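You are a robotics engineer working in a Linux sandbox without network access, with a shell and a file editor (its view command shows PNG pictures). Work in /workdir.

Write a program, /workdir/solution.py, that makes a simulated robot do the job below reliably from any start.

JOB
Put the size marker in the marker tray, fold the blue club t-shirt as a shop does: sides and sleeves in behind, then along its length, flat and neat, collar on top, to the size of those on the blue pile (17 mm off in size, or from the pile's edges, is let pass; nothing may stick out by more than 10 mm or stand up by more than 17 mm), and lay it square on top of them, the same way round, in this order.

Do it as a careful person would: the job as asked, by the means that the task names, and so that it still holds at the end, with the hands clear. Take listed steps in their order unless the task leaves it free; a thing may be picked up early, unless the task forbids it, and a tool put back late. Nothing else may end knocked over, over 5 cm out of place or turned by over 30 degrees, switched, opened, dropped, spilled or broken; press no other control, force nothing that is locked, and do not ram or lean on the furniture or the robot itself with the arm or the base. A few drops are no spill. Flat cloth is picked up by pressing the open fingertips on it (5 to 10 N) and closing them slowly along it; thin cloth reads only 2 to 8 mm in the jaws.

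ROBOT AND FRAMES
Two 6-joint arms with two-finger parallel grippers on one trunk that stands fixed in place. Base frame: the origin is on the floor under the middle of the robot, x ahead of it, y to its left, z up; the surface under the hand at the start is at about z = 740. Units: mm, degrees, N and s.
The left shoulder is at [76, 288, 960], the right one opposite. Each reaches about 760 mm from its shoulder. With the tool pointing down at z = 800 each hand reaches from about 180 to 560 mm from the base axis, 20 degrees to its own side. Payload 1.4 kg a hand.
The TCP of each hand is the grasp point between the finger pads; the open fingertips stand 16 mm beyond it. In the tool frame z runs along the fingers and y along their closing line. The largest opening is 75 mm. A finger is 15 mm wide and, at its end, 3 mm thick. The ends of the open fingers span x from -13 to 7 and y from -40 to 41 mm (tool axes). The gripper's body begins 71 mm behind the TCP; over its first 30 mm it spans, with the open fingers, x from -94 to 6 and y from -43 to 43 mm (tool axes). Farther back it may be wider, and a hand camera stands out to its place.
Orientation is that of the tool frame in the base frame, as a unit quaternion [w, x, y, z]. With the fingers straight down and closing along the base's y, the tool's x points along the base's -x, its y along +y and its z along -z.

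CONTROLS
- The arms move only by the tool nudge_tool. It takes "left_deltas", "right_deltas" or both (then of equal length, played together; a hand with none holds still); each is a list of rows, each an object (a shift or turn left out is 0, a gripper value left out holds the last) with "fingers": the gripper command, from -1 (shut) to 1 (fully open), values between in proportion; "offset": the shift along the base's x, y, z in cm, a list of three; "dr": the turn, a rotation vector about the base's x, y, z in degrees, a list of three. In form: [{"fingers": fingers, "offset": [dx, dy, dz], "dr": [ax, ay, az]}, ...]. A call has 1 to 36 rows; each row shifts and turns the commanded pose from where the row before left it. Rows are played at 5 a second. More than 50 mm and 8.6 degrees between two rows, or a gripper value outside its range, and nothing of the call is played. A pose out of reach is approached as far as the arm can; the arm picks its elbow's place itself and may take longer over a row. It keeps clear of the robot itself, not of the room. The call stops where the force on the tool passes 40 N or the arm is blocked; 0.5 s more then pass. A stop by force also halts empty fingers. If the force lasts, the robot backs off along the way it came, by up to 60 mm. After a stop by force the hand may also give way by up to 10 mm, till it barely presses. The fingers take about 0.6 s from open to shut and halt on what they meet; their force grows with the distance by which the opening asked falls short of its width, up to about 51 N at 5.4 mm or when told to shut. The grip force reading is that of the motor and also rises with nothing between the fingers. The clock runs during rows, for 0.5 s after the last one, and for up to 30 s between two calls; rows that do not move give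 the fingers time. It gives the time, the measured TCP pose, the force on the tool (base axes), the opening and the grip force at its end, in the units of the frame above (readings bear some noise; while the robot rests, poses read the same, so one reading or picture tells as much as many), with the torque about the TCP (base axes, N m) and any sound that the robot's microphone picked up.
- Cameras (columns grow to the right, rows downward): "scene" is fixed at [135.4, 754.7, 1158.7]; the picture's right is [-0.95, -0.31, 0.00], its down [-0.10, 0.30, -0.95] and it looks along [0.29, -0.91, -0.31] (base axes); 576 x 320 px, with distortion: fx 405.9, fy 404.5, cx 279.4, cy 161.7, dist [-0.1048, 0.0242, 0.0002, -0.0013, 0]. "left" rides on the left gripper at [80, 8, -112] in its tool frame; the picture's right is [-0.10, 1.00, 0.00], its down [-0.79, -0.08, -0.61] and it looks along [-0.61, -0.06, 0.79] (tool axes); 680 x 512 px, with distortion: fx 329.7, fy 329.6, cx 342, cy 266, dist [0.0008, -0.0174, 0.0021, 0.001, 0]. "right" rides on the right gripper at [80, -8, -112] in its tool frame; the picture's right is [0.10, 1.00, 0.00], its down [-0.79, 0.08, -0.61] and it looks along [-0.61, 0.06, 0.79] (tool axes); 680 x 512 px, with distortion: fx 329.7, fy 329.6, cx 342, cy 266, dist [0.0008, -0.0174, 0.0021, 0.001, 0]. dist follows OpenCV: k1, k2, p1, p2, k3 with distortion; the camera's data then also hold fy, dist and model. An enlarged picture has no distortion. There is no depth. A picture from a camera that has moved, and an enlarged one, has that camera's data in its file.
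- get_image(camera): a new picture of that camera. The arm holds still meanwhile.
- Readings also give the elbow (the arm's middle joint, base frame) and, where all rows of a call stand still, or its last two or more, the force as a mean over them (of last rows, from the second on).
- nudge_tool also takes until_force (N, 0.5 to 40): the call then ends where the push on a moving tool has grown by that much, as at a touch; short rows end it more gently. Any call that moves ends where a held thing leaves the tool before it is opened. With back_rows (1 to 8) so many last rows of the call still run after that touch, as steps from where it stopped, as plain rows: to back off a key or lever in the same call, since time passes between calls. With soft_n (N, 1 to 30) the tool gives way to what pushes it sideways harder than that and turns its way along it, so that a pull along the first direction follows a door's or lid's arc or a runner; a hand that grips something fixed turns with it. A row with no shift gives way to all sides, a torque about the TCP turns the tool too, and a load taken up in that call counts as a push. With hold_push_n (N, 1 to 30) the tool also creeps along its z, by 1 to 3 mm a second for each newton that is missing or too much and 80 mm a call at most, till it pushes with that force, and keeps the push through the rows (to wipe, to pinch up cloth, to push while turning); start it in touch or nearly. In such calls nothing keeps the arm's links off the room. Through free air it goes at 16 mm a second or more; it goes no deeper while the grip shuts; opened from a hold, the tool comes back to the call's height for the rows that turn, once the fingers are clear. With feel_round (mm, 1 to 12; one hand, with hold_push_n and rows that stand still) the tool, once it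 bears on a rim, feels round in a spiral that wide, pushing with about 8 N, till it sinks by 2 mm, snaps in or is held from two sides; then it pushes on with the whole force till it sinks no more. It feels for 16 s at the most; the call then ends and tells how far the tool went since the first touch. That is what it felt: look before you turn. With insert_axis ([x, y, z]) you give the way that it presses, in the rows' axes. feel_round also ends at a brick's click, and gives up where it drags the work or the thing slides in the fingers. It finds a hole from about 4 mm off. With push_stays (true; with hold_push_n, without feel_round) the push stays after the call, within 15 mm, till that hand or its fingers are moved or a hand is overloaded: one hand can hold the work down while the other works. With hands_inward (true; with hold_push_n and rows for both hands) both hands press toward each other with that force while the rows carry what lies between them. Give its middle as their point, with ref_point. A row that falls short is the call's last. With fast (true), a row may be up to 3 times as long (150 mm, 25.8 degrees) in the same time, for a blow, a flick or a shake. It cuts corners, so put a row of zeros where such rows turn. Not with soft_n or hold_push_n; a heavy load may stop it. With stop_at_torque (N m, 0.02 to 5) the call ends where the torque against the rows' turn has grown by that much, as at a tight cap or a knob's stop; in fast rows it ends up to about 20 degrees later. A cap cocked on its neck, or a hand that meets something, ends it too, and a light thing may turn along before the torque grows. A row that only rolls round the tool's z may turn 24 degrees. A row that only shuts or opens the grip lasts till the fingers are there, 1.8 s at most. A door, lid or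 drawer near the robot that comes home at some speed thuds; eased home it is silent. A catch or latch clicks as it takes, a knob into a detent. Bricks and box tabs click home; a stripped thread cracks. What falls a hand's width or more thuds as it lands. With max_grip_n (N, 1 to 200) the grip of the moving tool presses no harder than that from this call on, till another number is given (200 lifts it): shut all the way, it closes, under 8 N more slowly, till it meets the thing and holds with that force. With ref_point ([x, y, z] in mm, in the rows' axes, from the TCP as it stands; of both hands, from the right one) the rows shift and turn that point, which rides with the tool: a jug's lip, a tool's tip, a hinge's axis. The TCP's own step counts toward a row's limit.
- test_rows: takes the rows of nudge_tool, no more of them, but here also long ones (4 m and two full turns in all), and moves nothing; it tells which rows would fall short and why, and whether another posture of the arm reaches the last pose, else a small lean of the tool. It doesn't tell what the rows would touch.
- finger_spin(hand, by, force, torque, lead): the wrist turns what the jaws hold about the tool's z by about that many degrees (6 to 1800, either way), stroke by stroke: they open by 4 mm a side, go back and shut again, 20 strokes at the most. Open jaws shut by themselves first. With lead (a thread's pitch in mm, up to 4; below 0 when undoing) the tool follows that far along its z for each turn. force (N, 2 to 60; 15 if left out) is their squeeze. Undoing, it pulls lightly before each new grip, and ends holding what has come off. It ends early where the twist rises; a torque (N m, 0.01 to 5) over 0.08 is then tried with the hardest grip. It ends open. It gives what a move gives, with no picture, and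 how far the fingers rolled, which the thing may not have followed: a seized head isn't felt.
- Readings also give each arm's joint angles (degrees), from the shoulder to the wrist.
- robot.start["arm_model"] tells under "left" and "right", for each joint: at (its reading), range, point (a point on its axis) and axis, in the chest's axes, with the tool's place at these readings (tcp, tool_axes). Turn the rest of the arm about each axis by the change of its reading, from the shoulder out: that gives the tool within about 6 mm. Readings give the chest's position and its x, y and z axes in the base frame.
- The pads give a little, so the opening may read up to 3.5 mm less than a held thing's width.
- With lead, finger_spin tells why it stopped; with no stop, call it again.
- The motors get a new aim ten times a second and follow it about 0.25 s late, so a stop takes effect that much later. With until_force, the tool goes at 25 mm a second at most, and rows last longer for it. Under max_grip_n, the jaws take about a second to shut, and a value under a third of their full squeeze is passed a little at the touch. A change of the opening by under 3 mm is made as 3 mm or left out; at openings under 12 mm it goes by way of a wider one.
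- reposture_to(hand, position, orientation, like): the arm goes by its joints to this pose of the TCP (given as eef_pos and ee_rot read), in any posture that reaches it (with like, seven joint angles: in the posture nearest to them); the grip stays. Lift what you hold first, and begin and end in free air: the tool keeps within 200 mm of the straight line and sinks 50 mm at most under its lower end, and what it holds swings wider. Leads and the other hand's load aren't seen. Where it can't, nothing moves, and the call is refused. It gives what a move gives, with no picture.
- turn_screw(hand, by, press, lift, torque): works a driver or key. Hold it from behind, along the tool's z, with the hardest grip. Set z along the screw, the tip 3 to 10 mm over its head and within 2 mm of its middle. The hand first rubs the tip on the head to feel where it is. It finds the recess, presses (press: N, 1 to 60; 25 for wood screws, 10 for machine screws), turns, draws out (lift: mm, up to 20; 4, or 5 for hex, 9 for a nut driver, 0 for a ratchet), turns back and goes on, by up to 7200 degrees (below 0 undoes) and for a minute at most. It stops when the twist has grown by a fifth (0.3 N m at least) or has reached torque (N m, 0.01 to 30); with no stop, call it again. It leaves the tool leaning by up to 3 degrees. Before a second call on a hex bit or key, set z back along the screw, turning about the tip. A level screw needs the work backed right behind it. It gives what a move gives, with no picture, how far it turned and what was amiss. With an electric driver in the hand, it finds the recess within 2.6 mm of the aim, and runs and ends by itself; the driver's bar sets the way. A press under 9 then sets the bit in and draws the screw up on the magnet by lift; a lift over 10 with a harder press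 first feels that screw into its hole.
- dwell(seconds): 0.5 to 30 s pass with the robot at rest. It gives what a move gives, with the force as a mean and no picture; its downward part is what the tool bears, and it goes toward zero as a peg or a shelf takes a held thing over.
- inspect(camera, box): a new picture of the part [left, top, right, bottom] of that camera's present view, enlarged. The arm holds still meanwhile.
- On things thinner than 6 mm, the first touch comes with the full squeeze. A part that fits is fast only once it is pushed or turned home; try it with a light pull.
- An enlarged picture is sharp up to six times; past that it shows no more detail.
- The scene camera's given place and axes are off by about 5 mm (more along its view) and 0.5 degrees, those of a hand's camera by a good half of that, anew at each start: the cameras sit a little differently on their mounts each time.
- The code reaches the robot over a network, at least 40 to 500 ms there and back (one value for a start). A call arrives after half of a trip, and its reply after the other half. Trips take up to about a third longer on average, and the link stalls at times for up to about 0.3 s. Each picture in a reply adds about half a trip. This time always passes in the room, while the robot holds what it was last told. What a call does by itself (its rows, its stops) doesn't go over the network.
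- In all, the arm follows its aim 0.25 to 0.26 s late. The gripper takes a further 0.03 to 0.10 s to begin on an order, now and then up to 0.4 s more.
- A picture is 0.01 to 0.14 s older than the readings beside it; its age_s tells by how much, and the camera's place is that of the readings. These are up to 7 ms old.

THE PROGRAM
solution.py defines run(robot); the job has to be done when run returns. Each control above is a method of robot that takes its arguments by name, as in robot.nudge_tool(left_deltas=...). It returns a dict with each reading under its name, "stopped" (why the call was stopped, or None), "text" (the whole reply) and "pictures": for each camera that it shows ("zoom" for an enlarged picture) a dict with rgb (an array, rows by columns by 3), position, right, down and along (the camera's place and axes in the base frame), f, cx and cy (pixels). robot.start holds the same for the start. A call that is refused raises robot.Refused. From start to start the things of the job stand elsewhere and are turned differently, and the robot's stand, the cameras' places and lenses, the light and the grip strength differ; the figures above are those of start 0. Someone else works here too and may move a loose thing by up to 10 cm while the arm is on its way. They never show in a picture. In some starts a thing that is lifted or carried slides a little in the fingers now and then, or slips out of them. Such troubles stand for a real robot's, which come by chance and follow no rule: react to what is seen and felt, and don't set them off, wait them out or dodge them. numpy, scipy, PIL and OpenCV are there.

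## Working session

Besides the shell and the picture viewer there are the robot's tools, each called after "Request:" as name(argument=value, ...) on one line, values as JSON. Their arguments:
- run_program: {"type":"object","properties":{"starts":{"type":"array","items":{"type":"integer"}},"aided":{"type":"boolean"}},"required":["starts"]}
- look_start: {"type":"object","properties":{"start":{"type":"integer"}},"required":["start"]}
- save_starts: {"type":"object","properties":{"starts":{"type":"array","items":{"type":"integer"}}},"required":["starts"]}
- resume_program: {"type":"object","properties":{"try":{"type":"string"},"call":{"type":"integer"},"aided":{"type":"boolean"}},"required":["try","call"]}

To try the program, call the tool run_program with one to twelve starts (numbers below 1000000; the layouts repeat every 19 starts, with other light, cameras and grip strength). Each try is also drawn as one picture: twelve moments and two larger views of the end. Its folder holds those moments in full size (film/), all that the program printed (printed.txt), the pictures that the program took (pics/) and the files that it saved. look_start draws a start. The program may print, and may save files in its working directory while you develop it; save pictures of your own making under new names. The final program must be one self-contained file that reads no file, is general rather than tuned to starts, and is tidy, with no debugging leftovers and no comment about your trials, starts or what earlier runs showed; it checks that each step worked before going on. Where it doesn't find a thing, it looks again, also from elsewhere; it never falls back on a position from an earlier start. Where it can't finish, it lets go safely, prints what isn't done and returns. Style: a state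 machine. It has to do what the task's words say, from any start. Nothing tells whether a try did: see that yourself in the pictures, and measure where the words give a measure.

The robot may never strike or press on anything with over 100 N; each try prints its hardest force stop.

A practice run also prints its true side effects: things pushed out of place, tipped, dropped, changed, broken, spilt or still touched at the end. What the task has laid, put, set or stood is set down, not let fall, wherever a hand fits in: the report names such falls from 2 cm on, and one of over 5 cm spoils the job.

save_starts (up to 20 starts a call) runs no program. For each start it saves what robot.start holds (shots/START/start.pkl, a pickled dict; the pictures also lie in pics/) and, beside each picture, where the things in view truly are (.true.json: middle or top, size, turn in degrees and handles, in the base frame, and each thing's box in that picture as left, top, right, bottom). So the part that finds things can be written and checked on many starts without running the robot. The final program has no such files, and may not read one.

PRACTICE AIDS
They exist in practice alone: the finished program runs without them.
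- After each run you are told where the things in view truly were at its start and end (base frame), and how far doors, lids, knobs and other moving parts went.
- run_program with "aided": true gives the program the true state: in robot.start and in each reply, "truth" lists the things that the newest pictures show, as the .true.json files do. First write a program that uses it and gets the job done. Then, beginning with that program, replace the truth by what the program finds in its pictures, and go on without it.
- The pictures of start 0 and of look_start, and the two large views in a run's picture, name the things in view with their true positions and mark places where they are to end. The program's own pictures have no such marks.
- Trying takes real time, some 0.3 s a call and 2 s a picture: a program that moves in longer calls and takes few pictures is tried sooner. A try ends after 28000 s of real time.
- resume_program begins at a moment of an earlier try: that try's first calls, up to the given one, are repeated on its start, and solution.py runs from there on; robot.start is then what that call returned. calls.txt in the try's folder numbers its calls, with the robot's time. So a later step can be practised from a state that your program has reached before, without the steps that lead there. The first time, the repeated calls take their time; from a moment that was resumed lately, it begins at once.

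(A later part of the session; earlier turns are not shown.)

View /workdir/tmp/scene.png

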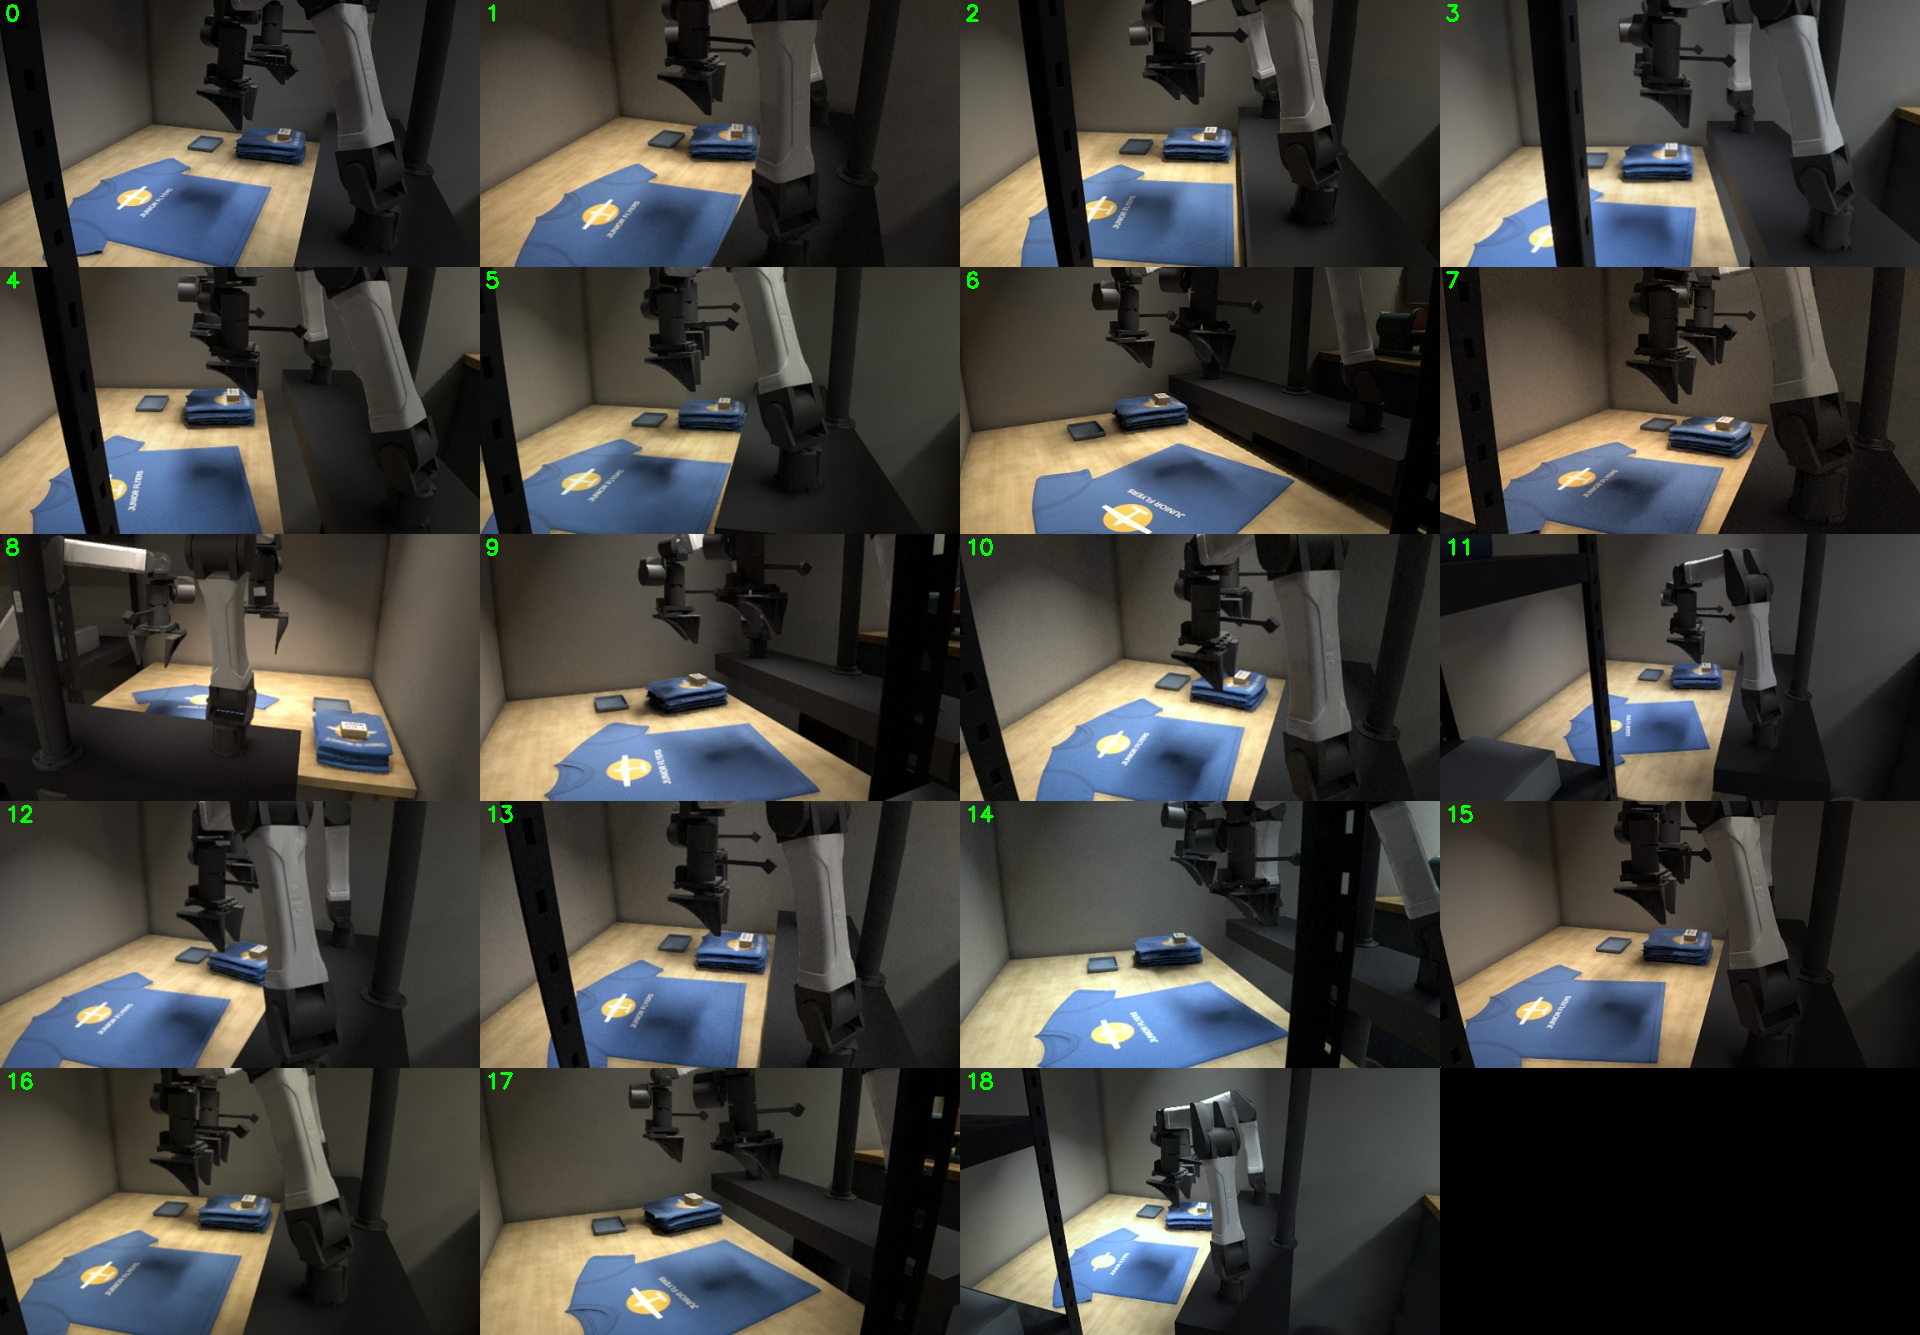

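View /workdir/tmp/left.png

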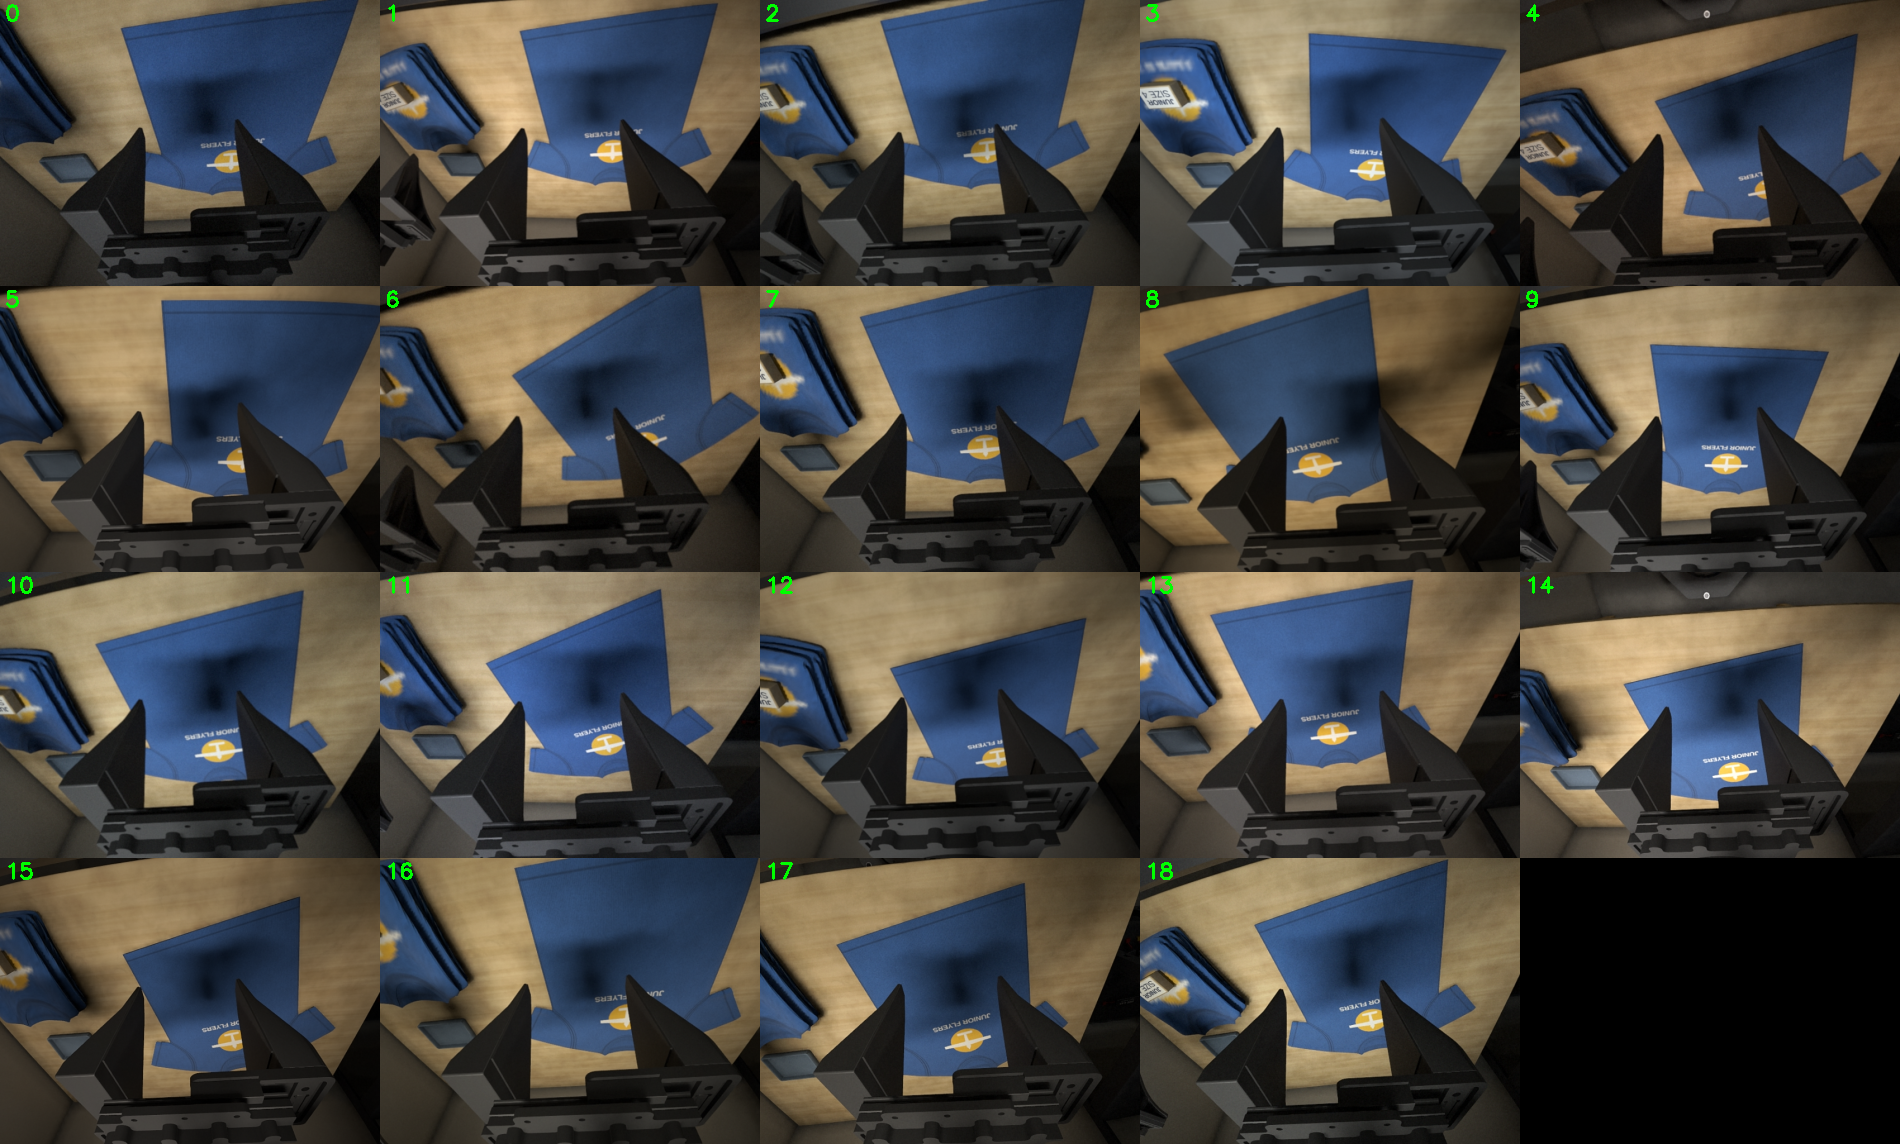

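View /workdir/tmp/right.png

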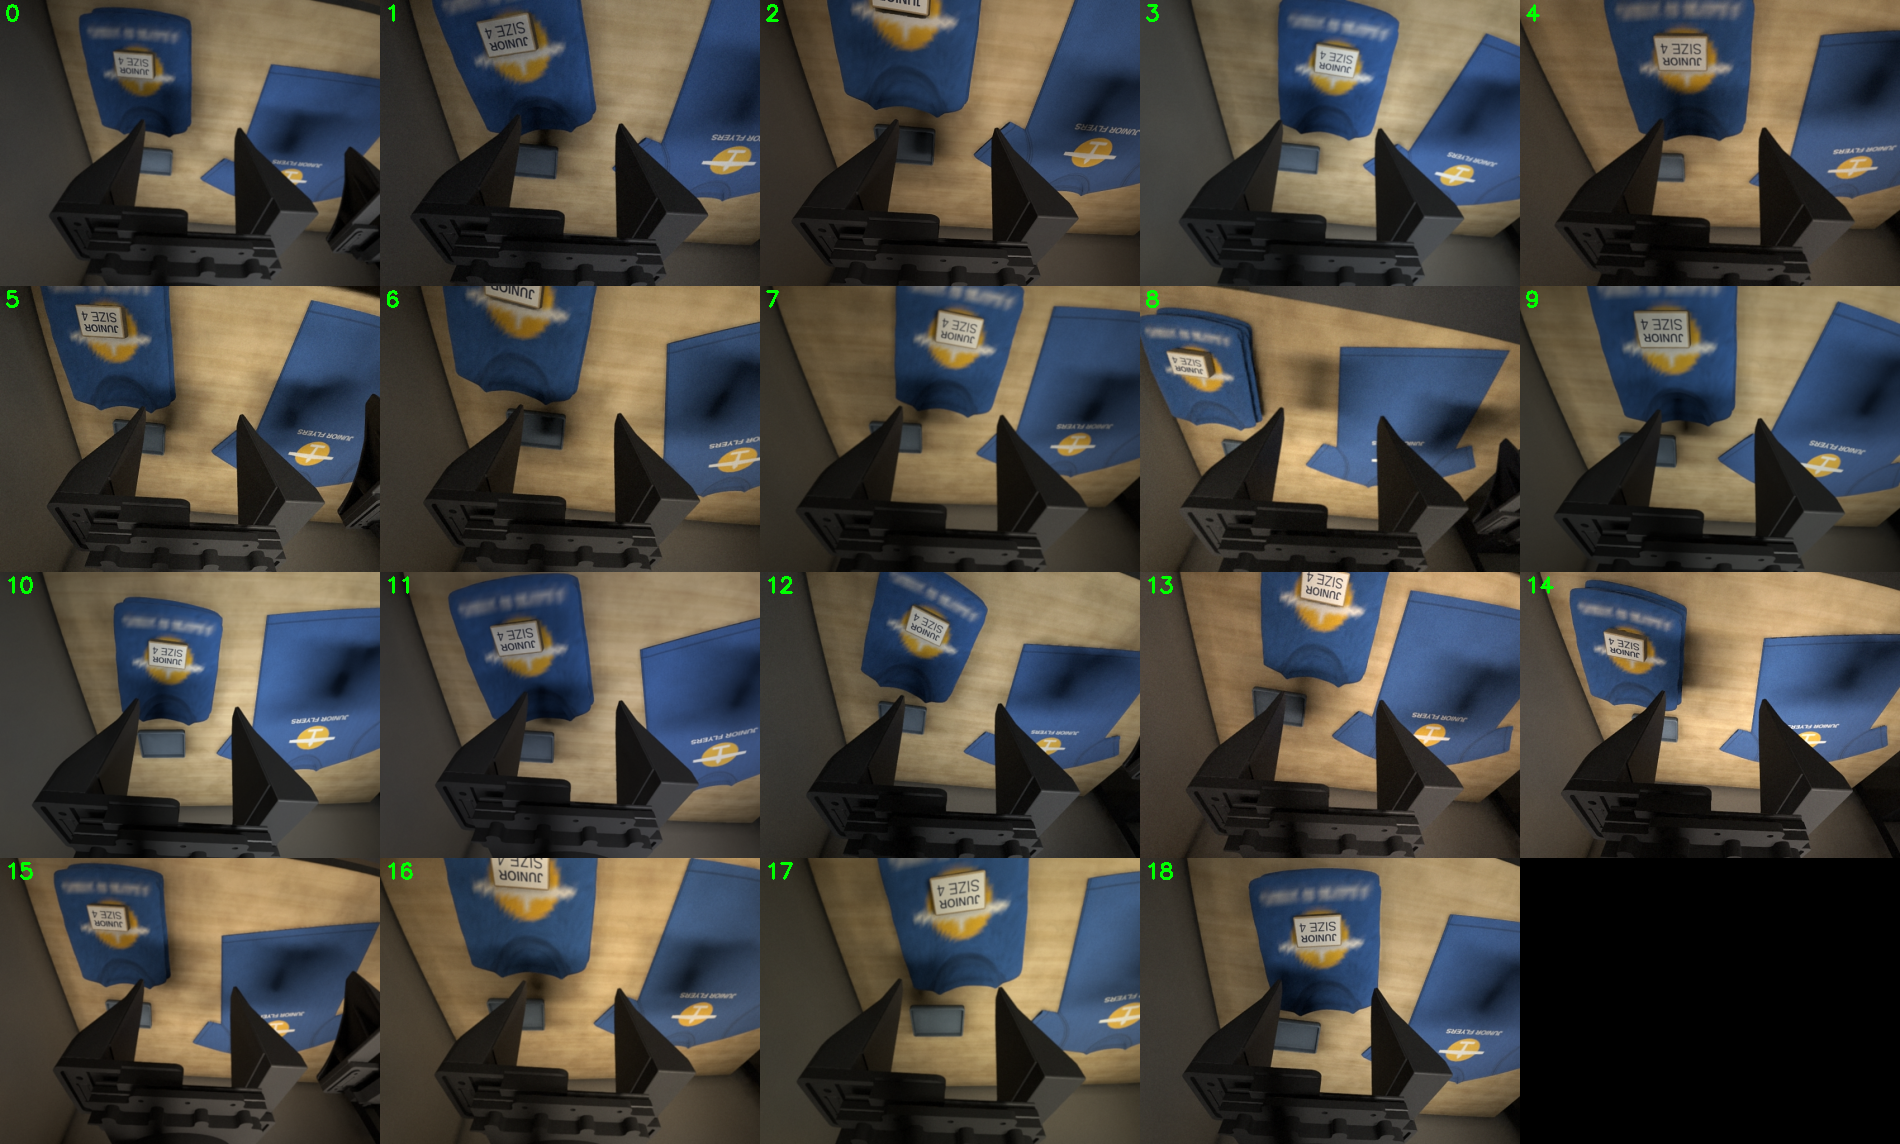

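```bash
cd /workdir && cat > kin.py <<'EOF'
import numpy as np, pickle
from scipy.spatial.transform import Rotation as Rot
class Arm:
    def __init__(s, m, chest=np.array([0,0,960.])):
        idx=[i for i in range(7) if np.linalg.norm(m['axis'][i])>0.5]
        s.idx=idx
        s.at=np.radians(np.array(m['at'])[idx]); s.rng=np.radians(np.array(m['range'])[idx])
        s.pt=np.array(m['point'])[idx]+chest; s.ax=np.array(m['axis'],float)[idx]; s.ax/=np.linalg.norm(s.ax,axis=1)[:,None]
        s.tcp=np.array(m['tcp'])+chest; s.R=Rot.from_matrix(np.array(m['tool_axes']).T).as_matrix()
    def fk(s,q,jac=False):
        R=np.eye(3); t=np.zeros(3); P=[];A=[]
        for i in range(6):
            P.append(R@s.pt[i]+t); A.append(R@s.ax[i])
            Ri=Rot.from_rotvec(s.ax[i]*(q[i]-s.at[i])).as_matrix()
            t=t+R@(s.pt[i]-Ri@s.pt[i]); R=R@Ri
        p=R@s.tcp+t
        if jac:
            P=np.array(P);A=np.array(A)
            return p,R@s.R,np.vstack([np.cross(A,p-P).T,A.T]),P
        return p,R@s.R
    def ik(s,p,R,q0=None,it=60):
        q=s.at.copy() if q0 is None else q0.copy()
        for k in range(it):
            pp,RR,J,P=s.fk(q,True)
            e=np.r_[p-pp,200*Rot.from_matrix(R@RR.T).as_rotvec()]
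            if np.linalg.norm(e)<0.3: break
            J[3:]*=200
            dq=np.linalg.solve(J.T@J+100*np.eye(6),J.T@e)
            dq*=min(1,0.4/np.abs(dq).max())
            q=np.clip(q+dq,s.rng[:,0],s.rng[:,1])
        return q,np.linalg.norm(e)
DOWN=np.diag([-1.,1,-1])
EOF
python3 -c "
from kin import *
s=pickle.load(open('shots/0/start.pkl','rb'))
L=Arm(s['arm_model']['left'])
q=np.radians([0,0,90,0,90,0.])
p,R,J,P=L.fk(q,True); print(np.round(P,1),p,np.round(R,2))
for z in [756,830,950,1050,1150,1250,1350]:
  for tilt in [-20,0,15,30,45,60,90]:
    R=Rot.from_euler('y',-tilt,degrees=True).as_matrix()@DOWN
    ok=[];q0=None
    for x in range(100,900,10):
        q,e=L.ik(np.array([x,300.,z]),R,np.radians([0,30,80,45,90,0]))
        if e<1: ok.append(x-60)
    print(z,tilt,(min(ok),max(ok)) if ok else None)
"

```

```text
[[  60.   300.   919.1]
 [  80.   300.   960. ]
 [  80.   299.9 1224. ]
 [ 325.   300.  1284. ]
 [ 399.   300.  1323.4]
 [ 434.3  300.  1284. ]] [ 565.2662975   300.01690758 1240.00434525] [[ 0.  0.  1.]
 [ 0.  1. -0.]
 [-1.  0.  0.]]
756 -20 (40, 400)
756 0 (60, 490)
756 15 (120, 550)
756 30 (190, 610)
756 45 (250, 670)
756 60 (320, 720)
756 90 (580, 750)
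830 -20 (40, 380)
830 0 (40, 480)
830 15 (40, 540)
830 30 (80, 610)
830 45 (210, 670)
830 60 (290, 720)
830 90 (550, 770)
950 -20 (40, 260)
950 0 (40, 410)
950 15 (40, 500)
950 30 (40, 570)
950 45 (70, 640)
950 60 (160, 700)
950 90 (340, 770)
1050 -20 None
1050 0 None
1050 15 (120, 410)
1050 30 (80, 500)
1050 45 (50, 580)
1050 60 (40, 660)
1050 90 (220, 760)
1150 -20 None
1150 0 None
1150 15 None
1150 30 (210, 370)
1150 45 (110, 490)
1150 60 (50, 580)
1150 90 (110, 720)
1250 -20 None
1250 0 None
1250 15 None
1250 30 None
1250 45 None
1250 60 (130, 460)
1250 90 (40, 650)
1350 -20 None
1350 0 None
1350 15 None
1350 30 None
1350 45 None
1350 60 None
1350 90 (40, 540)
```

```bash
cd /workdir && cat > solution.py <<'EOF'
import time
def run(robot):
    print([a for a in dir(robot) if not a.startswith('_')])
    print(robot.start.keys())
    t=time.time()
    r=robot.nudge_tool(left_deltas=[{"offset":[0,1,0]}]*5)
    print(time.time()-t, r.keys(), list(r['pictures'].keys()) if r.get('pictures') else None)
    print(r['text']); print(r.get('truth'))
    t=time.time()
    r=robot.get_image(camera='left')
    print(time.time()-t, r.keys(), list(r['pictures'].keys()) if r.get('pictures') else None)
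    print(r['text']); print(r.get('truth'))
    t=time.time()
    r=robot.inspect(camera='scene',box=[40,140,380,320])
    print(time.time()-t, r.keys(), {k:(v if k!='rgb' else v.shape) for k,v in r['pictures']['zoom'].items()})
    print(r['text'])
    t=time.time()
    r=robot.test_rows(left_deltas=[{"offset":[40,0,-15]}])
    print(time.time()-t, r.keys()); print(r['text'])
    t=time.time()
    r=robot.dwell(seconds=1)
    print(time.time()-t, r.keys()); print(r['text'])
EOF
```

```text
(no output)
```

Request:
run_program(starts=[0], aided=true)

```text
start 0: the program ran to its end; ended at 4 s after 5 calls; force stops 0; side effects: none; picture: runs/002_start0/film.png
truly, at the start (base frame, mm): size marker middle [284.0, -279.0, 812.0], turned -88.0 degrees; tray top [555.0, -275.0, 744.0], turned -90.0 degrees; blue club t-shirt middle [505.0, 131.0, 742.0], its own corners (two of the hem, then the upper outer ends) [[273.0, 297.0, 742.0], [274.0, -36.0, 742.0], [621.0, -121.0, 743.0], [619.0, 384.0, 743.0]], the middle of its top edge [708.0, 132.0, 742.0], 100% lying open; folded club t-shirt middle [330.0, -278.0, 792.0], turned -88.0 degrees; folded club t-shirt middle [337.0, -271.0, 771.0], turned -87.0 degrees; folded club t-shirt middle [331.0, -279.0, 750.0], turned -90.0 degrees; marker tray middle [555.0, -275.0, 748.0], turned -90.0 degrees
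truly, at the end (base frame, mm): size marker middle [284.0, -279.0, 812.0], turned -88.0 degrees; tray top [555.0, -275.0, 744.0], turned -90.0 degrees; blue club t-shirt middle [505.0, 131.0, 742.0], its own corners (two of the hem, then the upper outer ends) [[273.0, 297.0, 742.0], [274.0, -36.0, 742.0], [621.0, -121.0, 743.0], [619.0, 384.0, 743.0]], the middle of its top edge [708.0, 132.0, 742.0], 100% lying open; folded club t-shirt middle [330.0, -278.0, 792.0], turned -88.0 degrees; folded club t-shirt middle [337.0, -271.0, 771.0], turned -87.0 degrees; folded club t-shirt middle [331.0, -279.0, 750.0], turned -90.0 degrees; marker tray middle [555.0, -275.0, 748.0], turned -90.0 degrees
'folded club t-shirt', 'centre': [330.0, -278.0, 792.0], 'size': [189.0, 229.0, 21.0], 'yaw': -88.0, 'tilt': 0, 'foot_top_z': [782.0, 802.0]}, {'name': 'folded club t-shirt', 'centre': [337.0, -271.0, 771.0], 'size': [189.0, 229.0, 21.0], 'yaw': -87.0, 'tilt': 0, 'foot_top_z': [758.0, 783.0]}, {'name': 'folded club t-shirt', 'centre': [331.0, -279.0, 750.0], 'size': [189.0, 229.0, 21.0], 'yaw': -90.0, 'tilt': 0, 'foot_top_z': [738.0, 762.0]}, {'name': 'marker tray', 'centre': [555.0, -275.0, 748.0], 'size': [120.0, 90.0, 16.0], 'yaw': -90.0, 'tilt': 0, 'foot_top_z': [740.0, 756.0]}]
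0.512688159942627 dict_keys(['stopped', 'text', '1.63 times; it has an f, cx and cy of its own', 'truth', 'pictures']) {'position': array([ 135.4,  754.7, 1158.7]), 'right': array([-0.9522, -0.3056,  0.    ]), 'down': array([-0.095 ,  0.2959, -0.9505]), 'along': array([ 0.2904, -0.905 , -0.3108]), 'f': 659.7, 'cx': 408.4, 'cy': 42.6, 'age_s': 0.089, 'rgb': (320, 576, 3)}
1.63 times; it has an f, cx and cy of its own
0.20788288116455078 dict_keys(['stopped', 'text', 'left hand would fall short', 'truth', 'pictures'])
left hand would fall short: row 1 (row 1: joint 4 at its end (1 is at the shoulder); short by 256.0 mm and 0.0 degrees; no clear posture reaches the last pose from here)
0.7076525688171387 dict_keys(['stopped', 'text', 'time_s', 'left_eef_pos', 'left_ee_rot', 'left_ft_force', 'left_mean force', 'left_ft_torque', 'left_gripper_width', 'left_grip_force', 'left_joint angles', 'left_elbow', 'right_eef_pos', 'right_ee_rot', 'right_ft_force', 'right_mean force', 'right_ft_torque', 'right_gripper_width', 'right_grip_force', 'right_joint angles', 'right_elbow', 'chest position', 'chest axes', 'truth', 'pictures'])
time_s: 4.2
left_eef_pos: [325.2, 119.5, 951.8]
left_ee_rot: [-0.004, 0.002, 1.0, -0.003]
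left_ft_force: [2.5, -1.1, -0.6]
left_mean force: [2.41, -1.85, 0.74]
left_ft_torque: [0.03, 0.02, 0.0]
left_gripper_width: 75.1
left_grip_force: 0.2
left_joint angles: [30.1, 19.3, 0.0, 88.4, 72.5, 89.5, 29.9]
left_elbow: [153.0, 246.1, 1209.0]
right_eef_pos: [278.6, -184.4, 1011.8]
right_ee_rot: [0.001, -0.004, 1.0, 0.005]
right_ft_force: [-0.1, 0.4, -0.3]
right_mean force: [-0.03, -0.09, 0.28]
right_ft_torque: [-0.01, -0.05, -0.01]
right_gripper_width: 75.1
right_grip_force: 0.0
right_joint angles: [23.5, 3.2, 0.0, 94.1, 82.4, 89.5, 23.1]
right_elbow: [91.9, -286.1, 1223.9]
chest position: [-0.1, -0.1, 960.0]
chest axes: [[1.0, 0.0, 0.0], [0.0, 1.0, 0.0], [0.0, 0.0, 1.0]]
```

```bash
cd /workdir && ls -R runs | head -50; cut -c1-400 runs/002_start0/printed.txt | head -40; cat runs/002_start0/calls.txt
```

```text
runs:
002_start0

runs/002_start0:
calls.txt
film
film.png
pics
printed.txt
solution.py

runs/002_start0/film:
00_0s.png
01_0s.png
02_0s.png
03_0s.png
04_0s.png
05_0s.png
06_4s.png
07_4s.png
08_4s.png
09_4s.png
10_4s.png
11_4s.png

runs/002_start0/pics:
000_left.json
000_left.png
000_right.json
000_right.png
000_scene.json
000_scene.png
002_left.json
002_left.png
003_zoom.json
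003_zoom.png
['Refused', 'start']
dict_keys(['stopped', 'text', 'time_s', 'left_eef_pos', 'left_ee_rot', 'left_ft_force', 'left_ft_torque', 'left_gripper_width', 'left_grip_force', 'left_joint angles', 'left_elbow', 'right_eef_pos', 'right_ee_rot', 'right_ft_force', 'right_ft_torque', 'right_gripper_width', 'right_grip_force', 'right_joint angles', 'right_elbow', 'chest position', 'chest axes', 'truth', 'pictures', 'arm_model'])
0.7547166347503662 dict_keys(['stopped', 'text', 'time_s', 'left_eef_pos', 'left_ee_rot', 'left_ft_force', 'left_ft_torque', 'left_gripper_width', 'left_grip_force', 'left_joint angles', 'left_elbow', 'right_eef_pos', 'right_ee_rot', 'right_ft_force', 'right_ft_torque', 'right_gripper_width', 'right_grip_force', 'right_joint angles', 'right_elbow', "left joints allow a turn about the tool's z of",
time_s: 1.6
left_eef_pos: [324.9, 119.2, 952.3]
left_ee_rot: [-0.004, 0.0, 1.0, -0.003]
left_ft_force: [2.4, -2.6, 1.3]
left_ft_torque: [0.0, 0.05, 0.04]
left_gripper_width: 75.1
left_grip_force: 0.1
left_joint angles: [30.1, 19.4, 0.0, 88.2, 72.7, 89.5, 30.1]
left_elbow: [153.0, 246.1, 1209.0]
right_eef_pos: [278.6, -184.4, 1011.8]
right_ee_rot: [0.001, -0.004, 1.0, 0.005]
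right_ft_force: [0.4, 0.0, 0.0]
right_ft_torque: [0.0, 0.03, 0.01]
right_gripper_width: 75.1
right_grip_force: 0.1
right_joint angles: [23.5, 3.2, 0.0, 94.1, 82.4, 89.5, 23.1]
right_elbow: [91.9, -286.1, 1223.9]
left joints allow a turn about the tool's z of: [150.0, -90.0]
chest position: [-0.1, -0.1, 960.0]
chest axes: [[1.0, 0.0, 0.0], [0.0, 1.0, 0.0], [0.0, 0.0, 1.0]]
[{'name': 'size marker', 'centre': [284.0, -279.0, 812.0], 'size': [60.0, 38.0, 20.0], 'yaw': -88.0, 'tilt': 0, 'foot_top_z': [802.0, 822.0]}, {'name': 'tray', 'top': [555.0, -275.0, 744.0], 'size': [112.0, 82.0], 'yaw': -90.0}, {'name': 'blue club t-shirt', 'centre': [505.0, 131.0, 742.0], 'corners': [[621.0, -121.0, 743.0], [619.0, 384.0, 743.0], [273.0, 297.0, 742.0], [274.0, -36.0, 742.0]], 't
0.9205260276794434 dict_keys(['stopped', 'text', 'taken', 'truth', 'pictures']) ['left']
taken
[{'name': 'size marker', 'centre': [284.0, -279.0, 812.0], 'size': [60.0, 38.0, 20.0], 'yaw': -88.0, 'tilt': 0, 'foot_top_z': [802.0, 822.0]}, {'name': 'tray', 'top': [555.0, -275.0, 744.0], 'size': [112.0, 82.0], 'yaw': -90.0}, {'name': 'blue club t-shirt', 'centre': [505.0, 131.0, 742.0], 'corners': [[621.0, -121.0, 743.0], [619.0, 384.0, 743.0], [273.0, 297.0, 742.0], [274.0, -36.0, 742.0]], 't
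0.512688159942627 dict_keys(['stopped', 'text', '1.63 times; it has an f, cx and cy of its own', 'truth', 'pictures']) {'position': array([ 135.4,  754.7, 1158.7]), 'right': array([-0.9522, -0.3056,  0.    ]), 'down': array([-0.095 ,  0.2959, -0.9505]), 'along': array([ 0.2904, -0.905 , -0.3108]), 'f': 659.7, 'cx': 408.4, 'cy': 42.6, 'age_s': 0.089, 'rgb': (320, 576, 3)}
1.63 times; it has an f, cx and cy of its own
0.20788288116455078 dict_keys(['stopped', 'text', 'left hand would fall short', 'truth', 'pictures'])
left hand would fall short: row 1 (row 1: joint 4 at its end (1 is at the shoulder); short by 256.0 mm and 0.0 degrees; no clear posture reaches the last pose from here)
0.7076525688171387 dict_keys(['stopped', 'text', 'time_s', 'left_eef_pos', 'left_ee_rot', 'left_ft_force', 'left_mean force', 'left_ft_torque', 'left_gripper_width', 'left_grip_force', 'left_joint angles', 'left_elbow', 'right_eef_pos', 'right_ee_rot', 'right_ft_force', 'right_mean force', 'right_ft_torque', 'right_gripper_width', 'right_grip_force', 'right_joint angles', 'right_elbow', 'chest pos
time_s: 4.2
left_eef_pos: [325.2, 119.5, 951.8]
left_ee_rot: [-0.004, 0.002, 1.0, -0.003]
left_ft_force: [2.5, -1.1, -0.6]
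left_mean force: [2.41, -1.85, 0.74]
left_ft_torque: [0.03, 0.02, 0.0]
left_gripper_width: 75.1
left_grip_force: 0.2
1 1.6 s nudge_tool
2 1.9 s get_image
3 2.2 s inspect
4 2.5 s test_rows
5 4.2 s dwell
```

View /workdir/runs/002_start0/film.png

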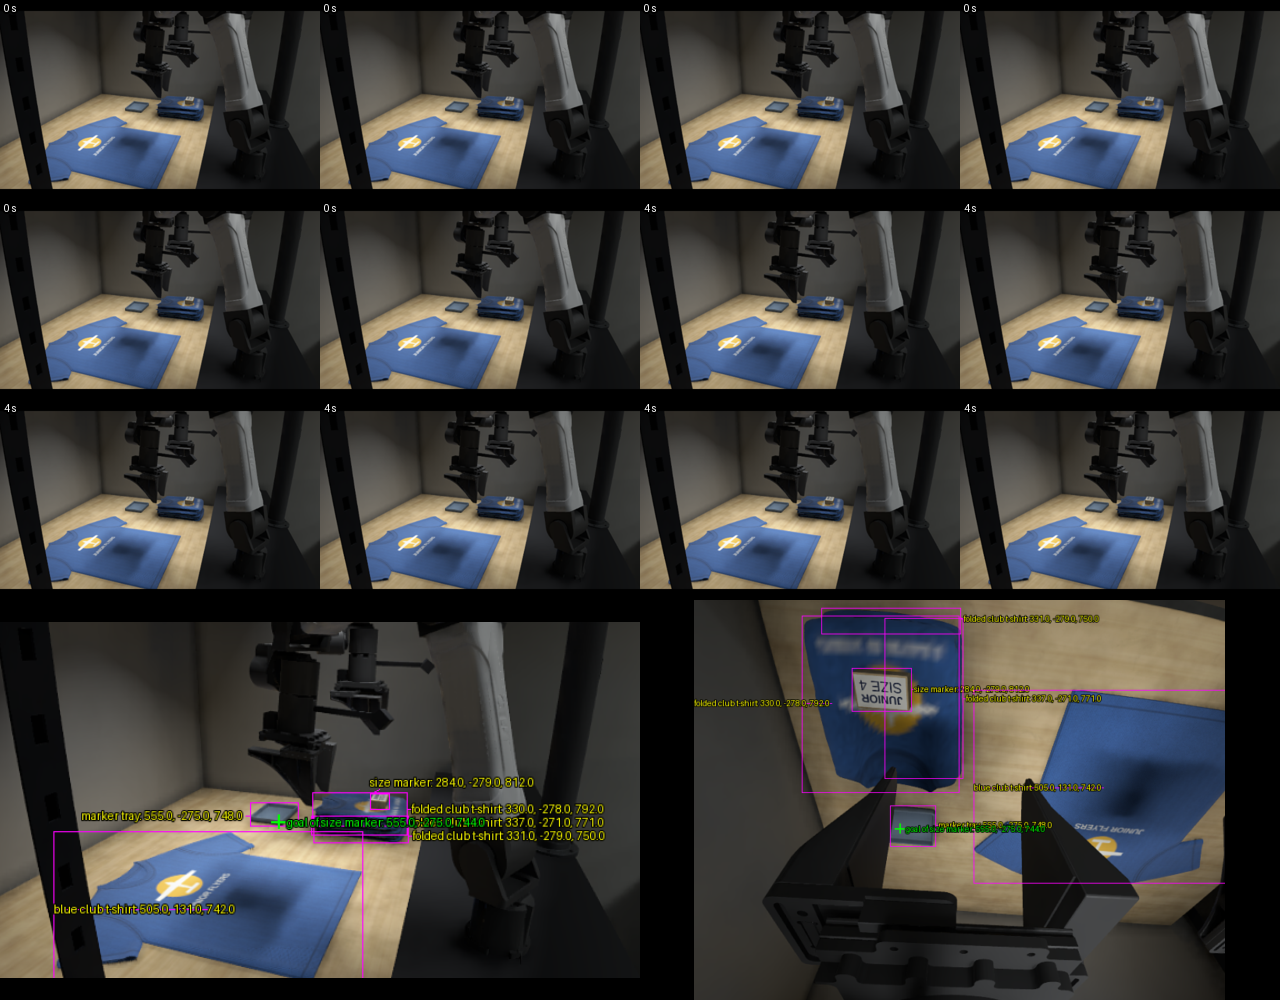

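```bash
cd /workdir && cat > vis.py <<'EOF'
import numpy as np, cv2, json, pickle
def load(path):
    d=json.load(open(path[:-4]+'.json')); d={k:(np.array(v) if isinstance(v,list) else v) for k,v in d.items()}
    d['rgb']=cv2.imread(path)[:,:,::-1].copy(); return d
def project(c,P):
    P=np.asarray(P,float); Q=P-c['position']
    z=Q@c['along']; x=Q@c['right']/z; y=Q@c['down']/z
    d=c.get('dist'); r2=x*x+y*y
    if d is not None:
        k=1+d[0]*r2+d[1]*r2**2+d[4]*r2**3
        x,y=x*k+2*d[2]*x*y+d[3]*(r2+2*x*x), y*k+d[2]*(r2+2*y*y)+2*d[3]*x*y
    uv=np.stack([c['f']*x+c['cx'],c.get('fy',c['f'])*y+c['cy']],-1)
    uv[(z<=1)|(r2>2.2)]=-1e4
    return uv
def top(c,z=742,xr=(100,900),yr=(-700,600),s=1.0):
    xs=np.arange(xr[1],xr[0],-s); ys=np.arange(yr[1],yr[0],-s)
    X,Y=np.meshgrid(xs,ys,indexing='ij')
    uv=project(c,np.stack([X,Y,np.full_like(X,z)],-1)).astype(np.float32)
    return cv2.remap(c['rgb'],uv[...,0],uv[...,1],cv2.INTER_LINEAR)
def grid(im,xr,yr,s=1.0,step=100):
    im=im.copy()
    for x in range(-1000,1500,step):
        r=int((xr[1]-x)/s)
        if 0<=r<im.shape[0]:
            im[r,::3]=(255,255,255); cv2.putText(im,str(x),(2,r-2),0,0.4,(255,255,0),1)
    for y in range(-1000,1500,step):
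        c=int((yr[1]-y)/s)
        if 0<=c<im.shape[1]:
            im[::3,c]=(255,255,255); cv2.putText(im,str(y),(c+2,12),0,0.4,(255,255,0),1)
    return im
def save(p,im): cv2.imwrite(p,im[:,:,::-1])
EOF
python3 -c "
from vis import *
xr=(50,950);yr=(-750,650)
rows=[]
for st in [1,8,14]:
    s=pickle.load(open(f'shots/{st}/start.pkl','rb'))
    rows.append(np.hstack([grid(top(s['pictures'][c],742,xr,yr,2.2),xr,yr,2.2) for c in ['scene','left','right']]))
save('tmp/a.png',np.vstack(rows))
"

```

```text
(no output)
```

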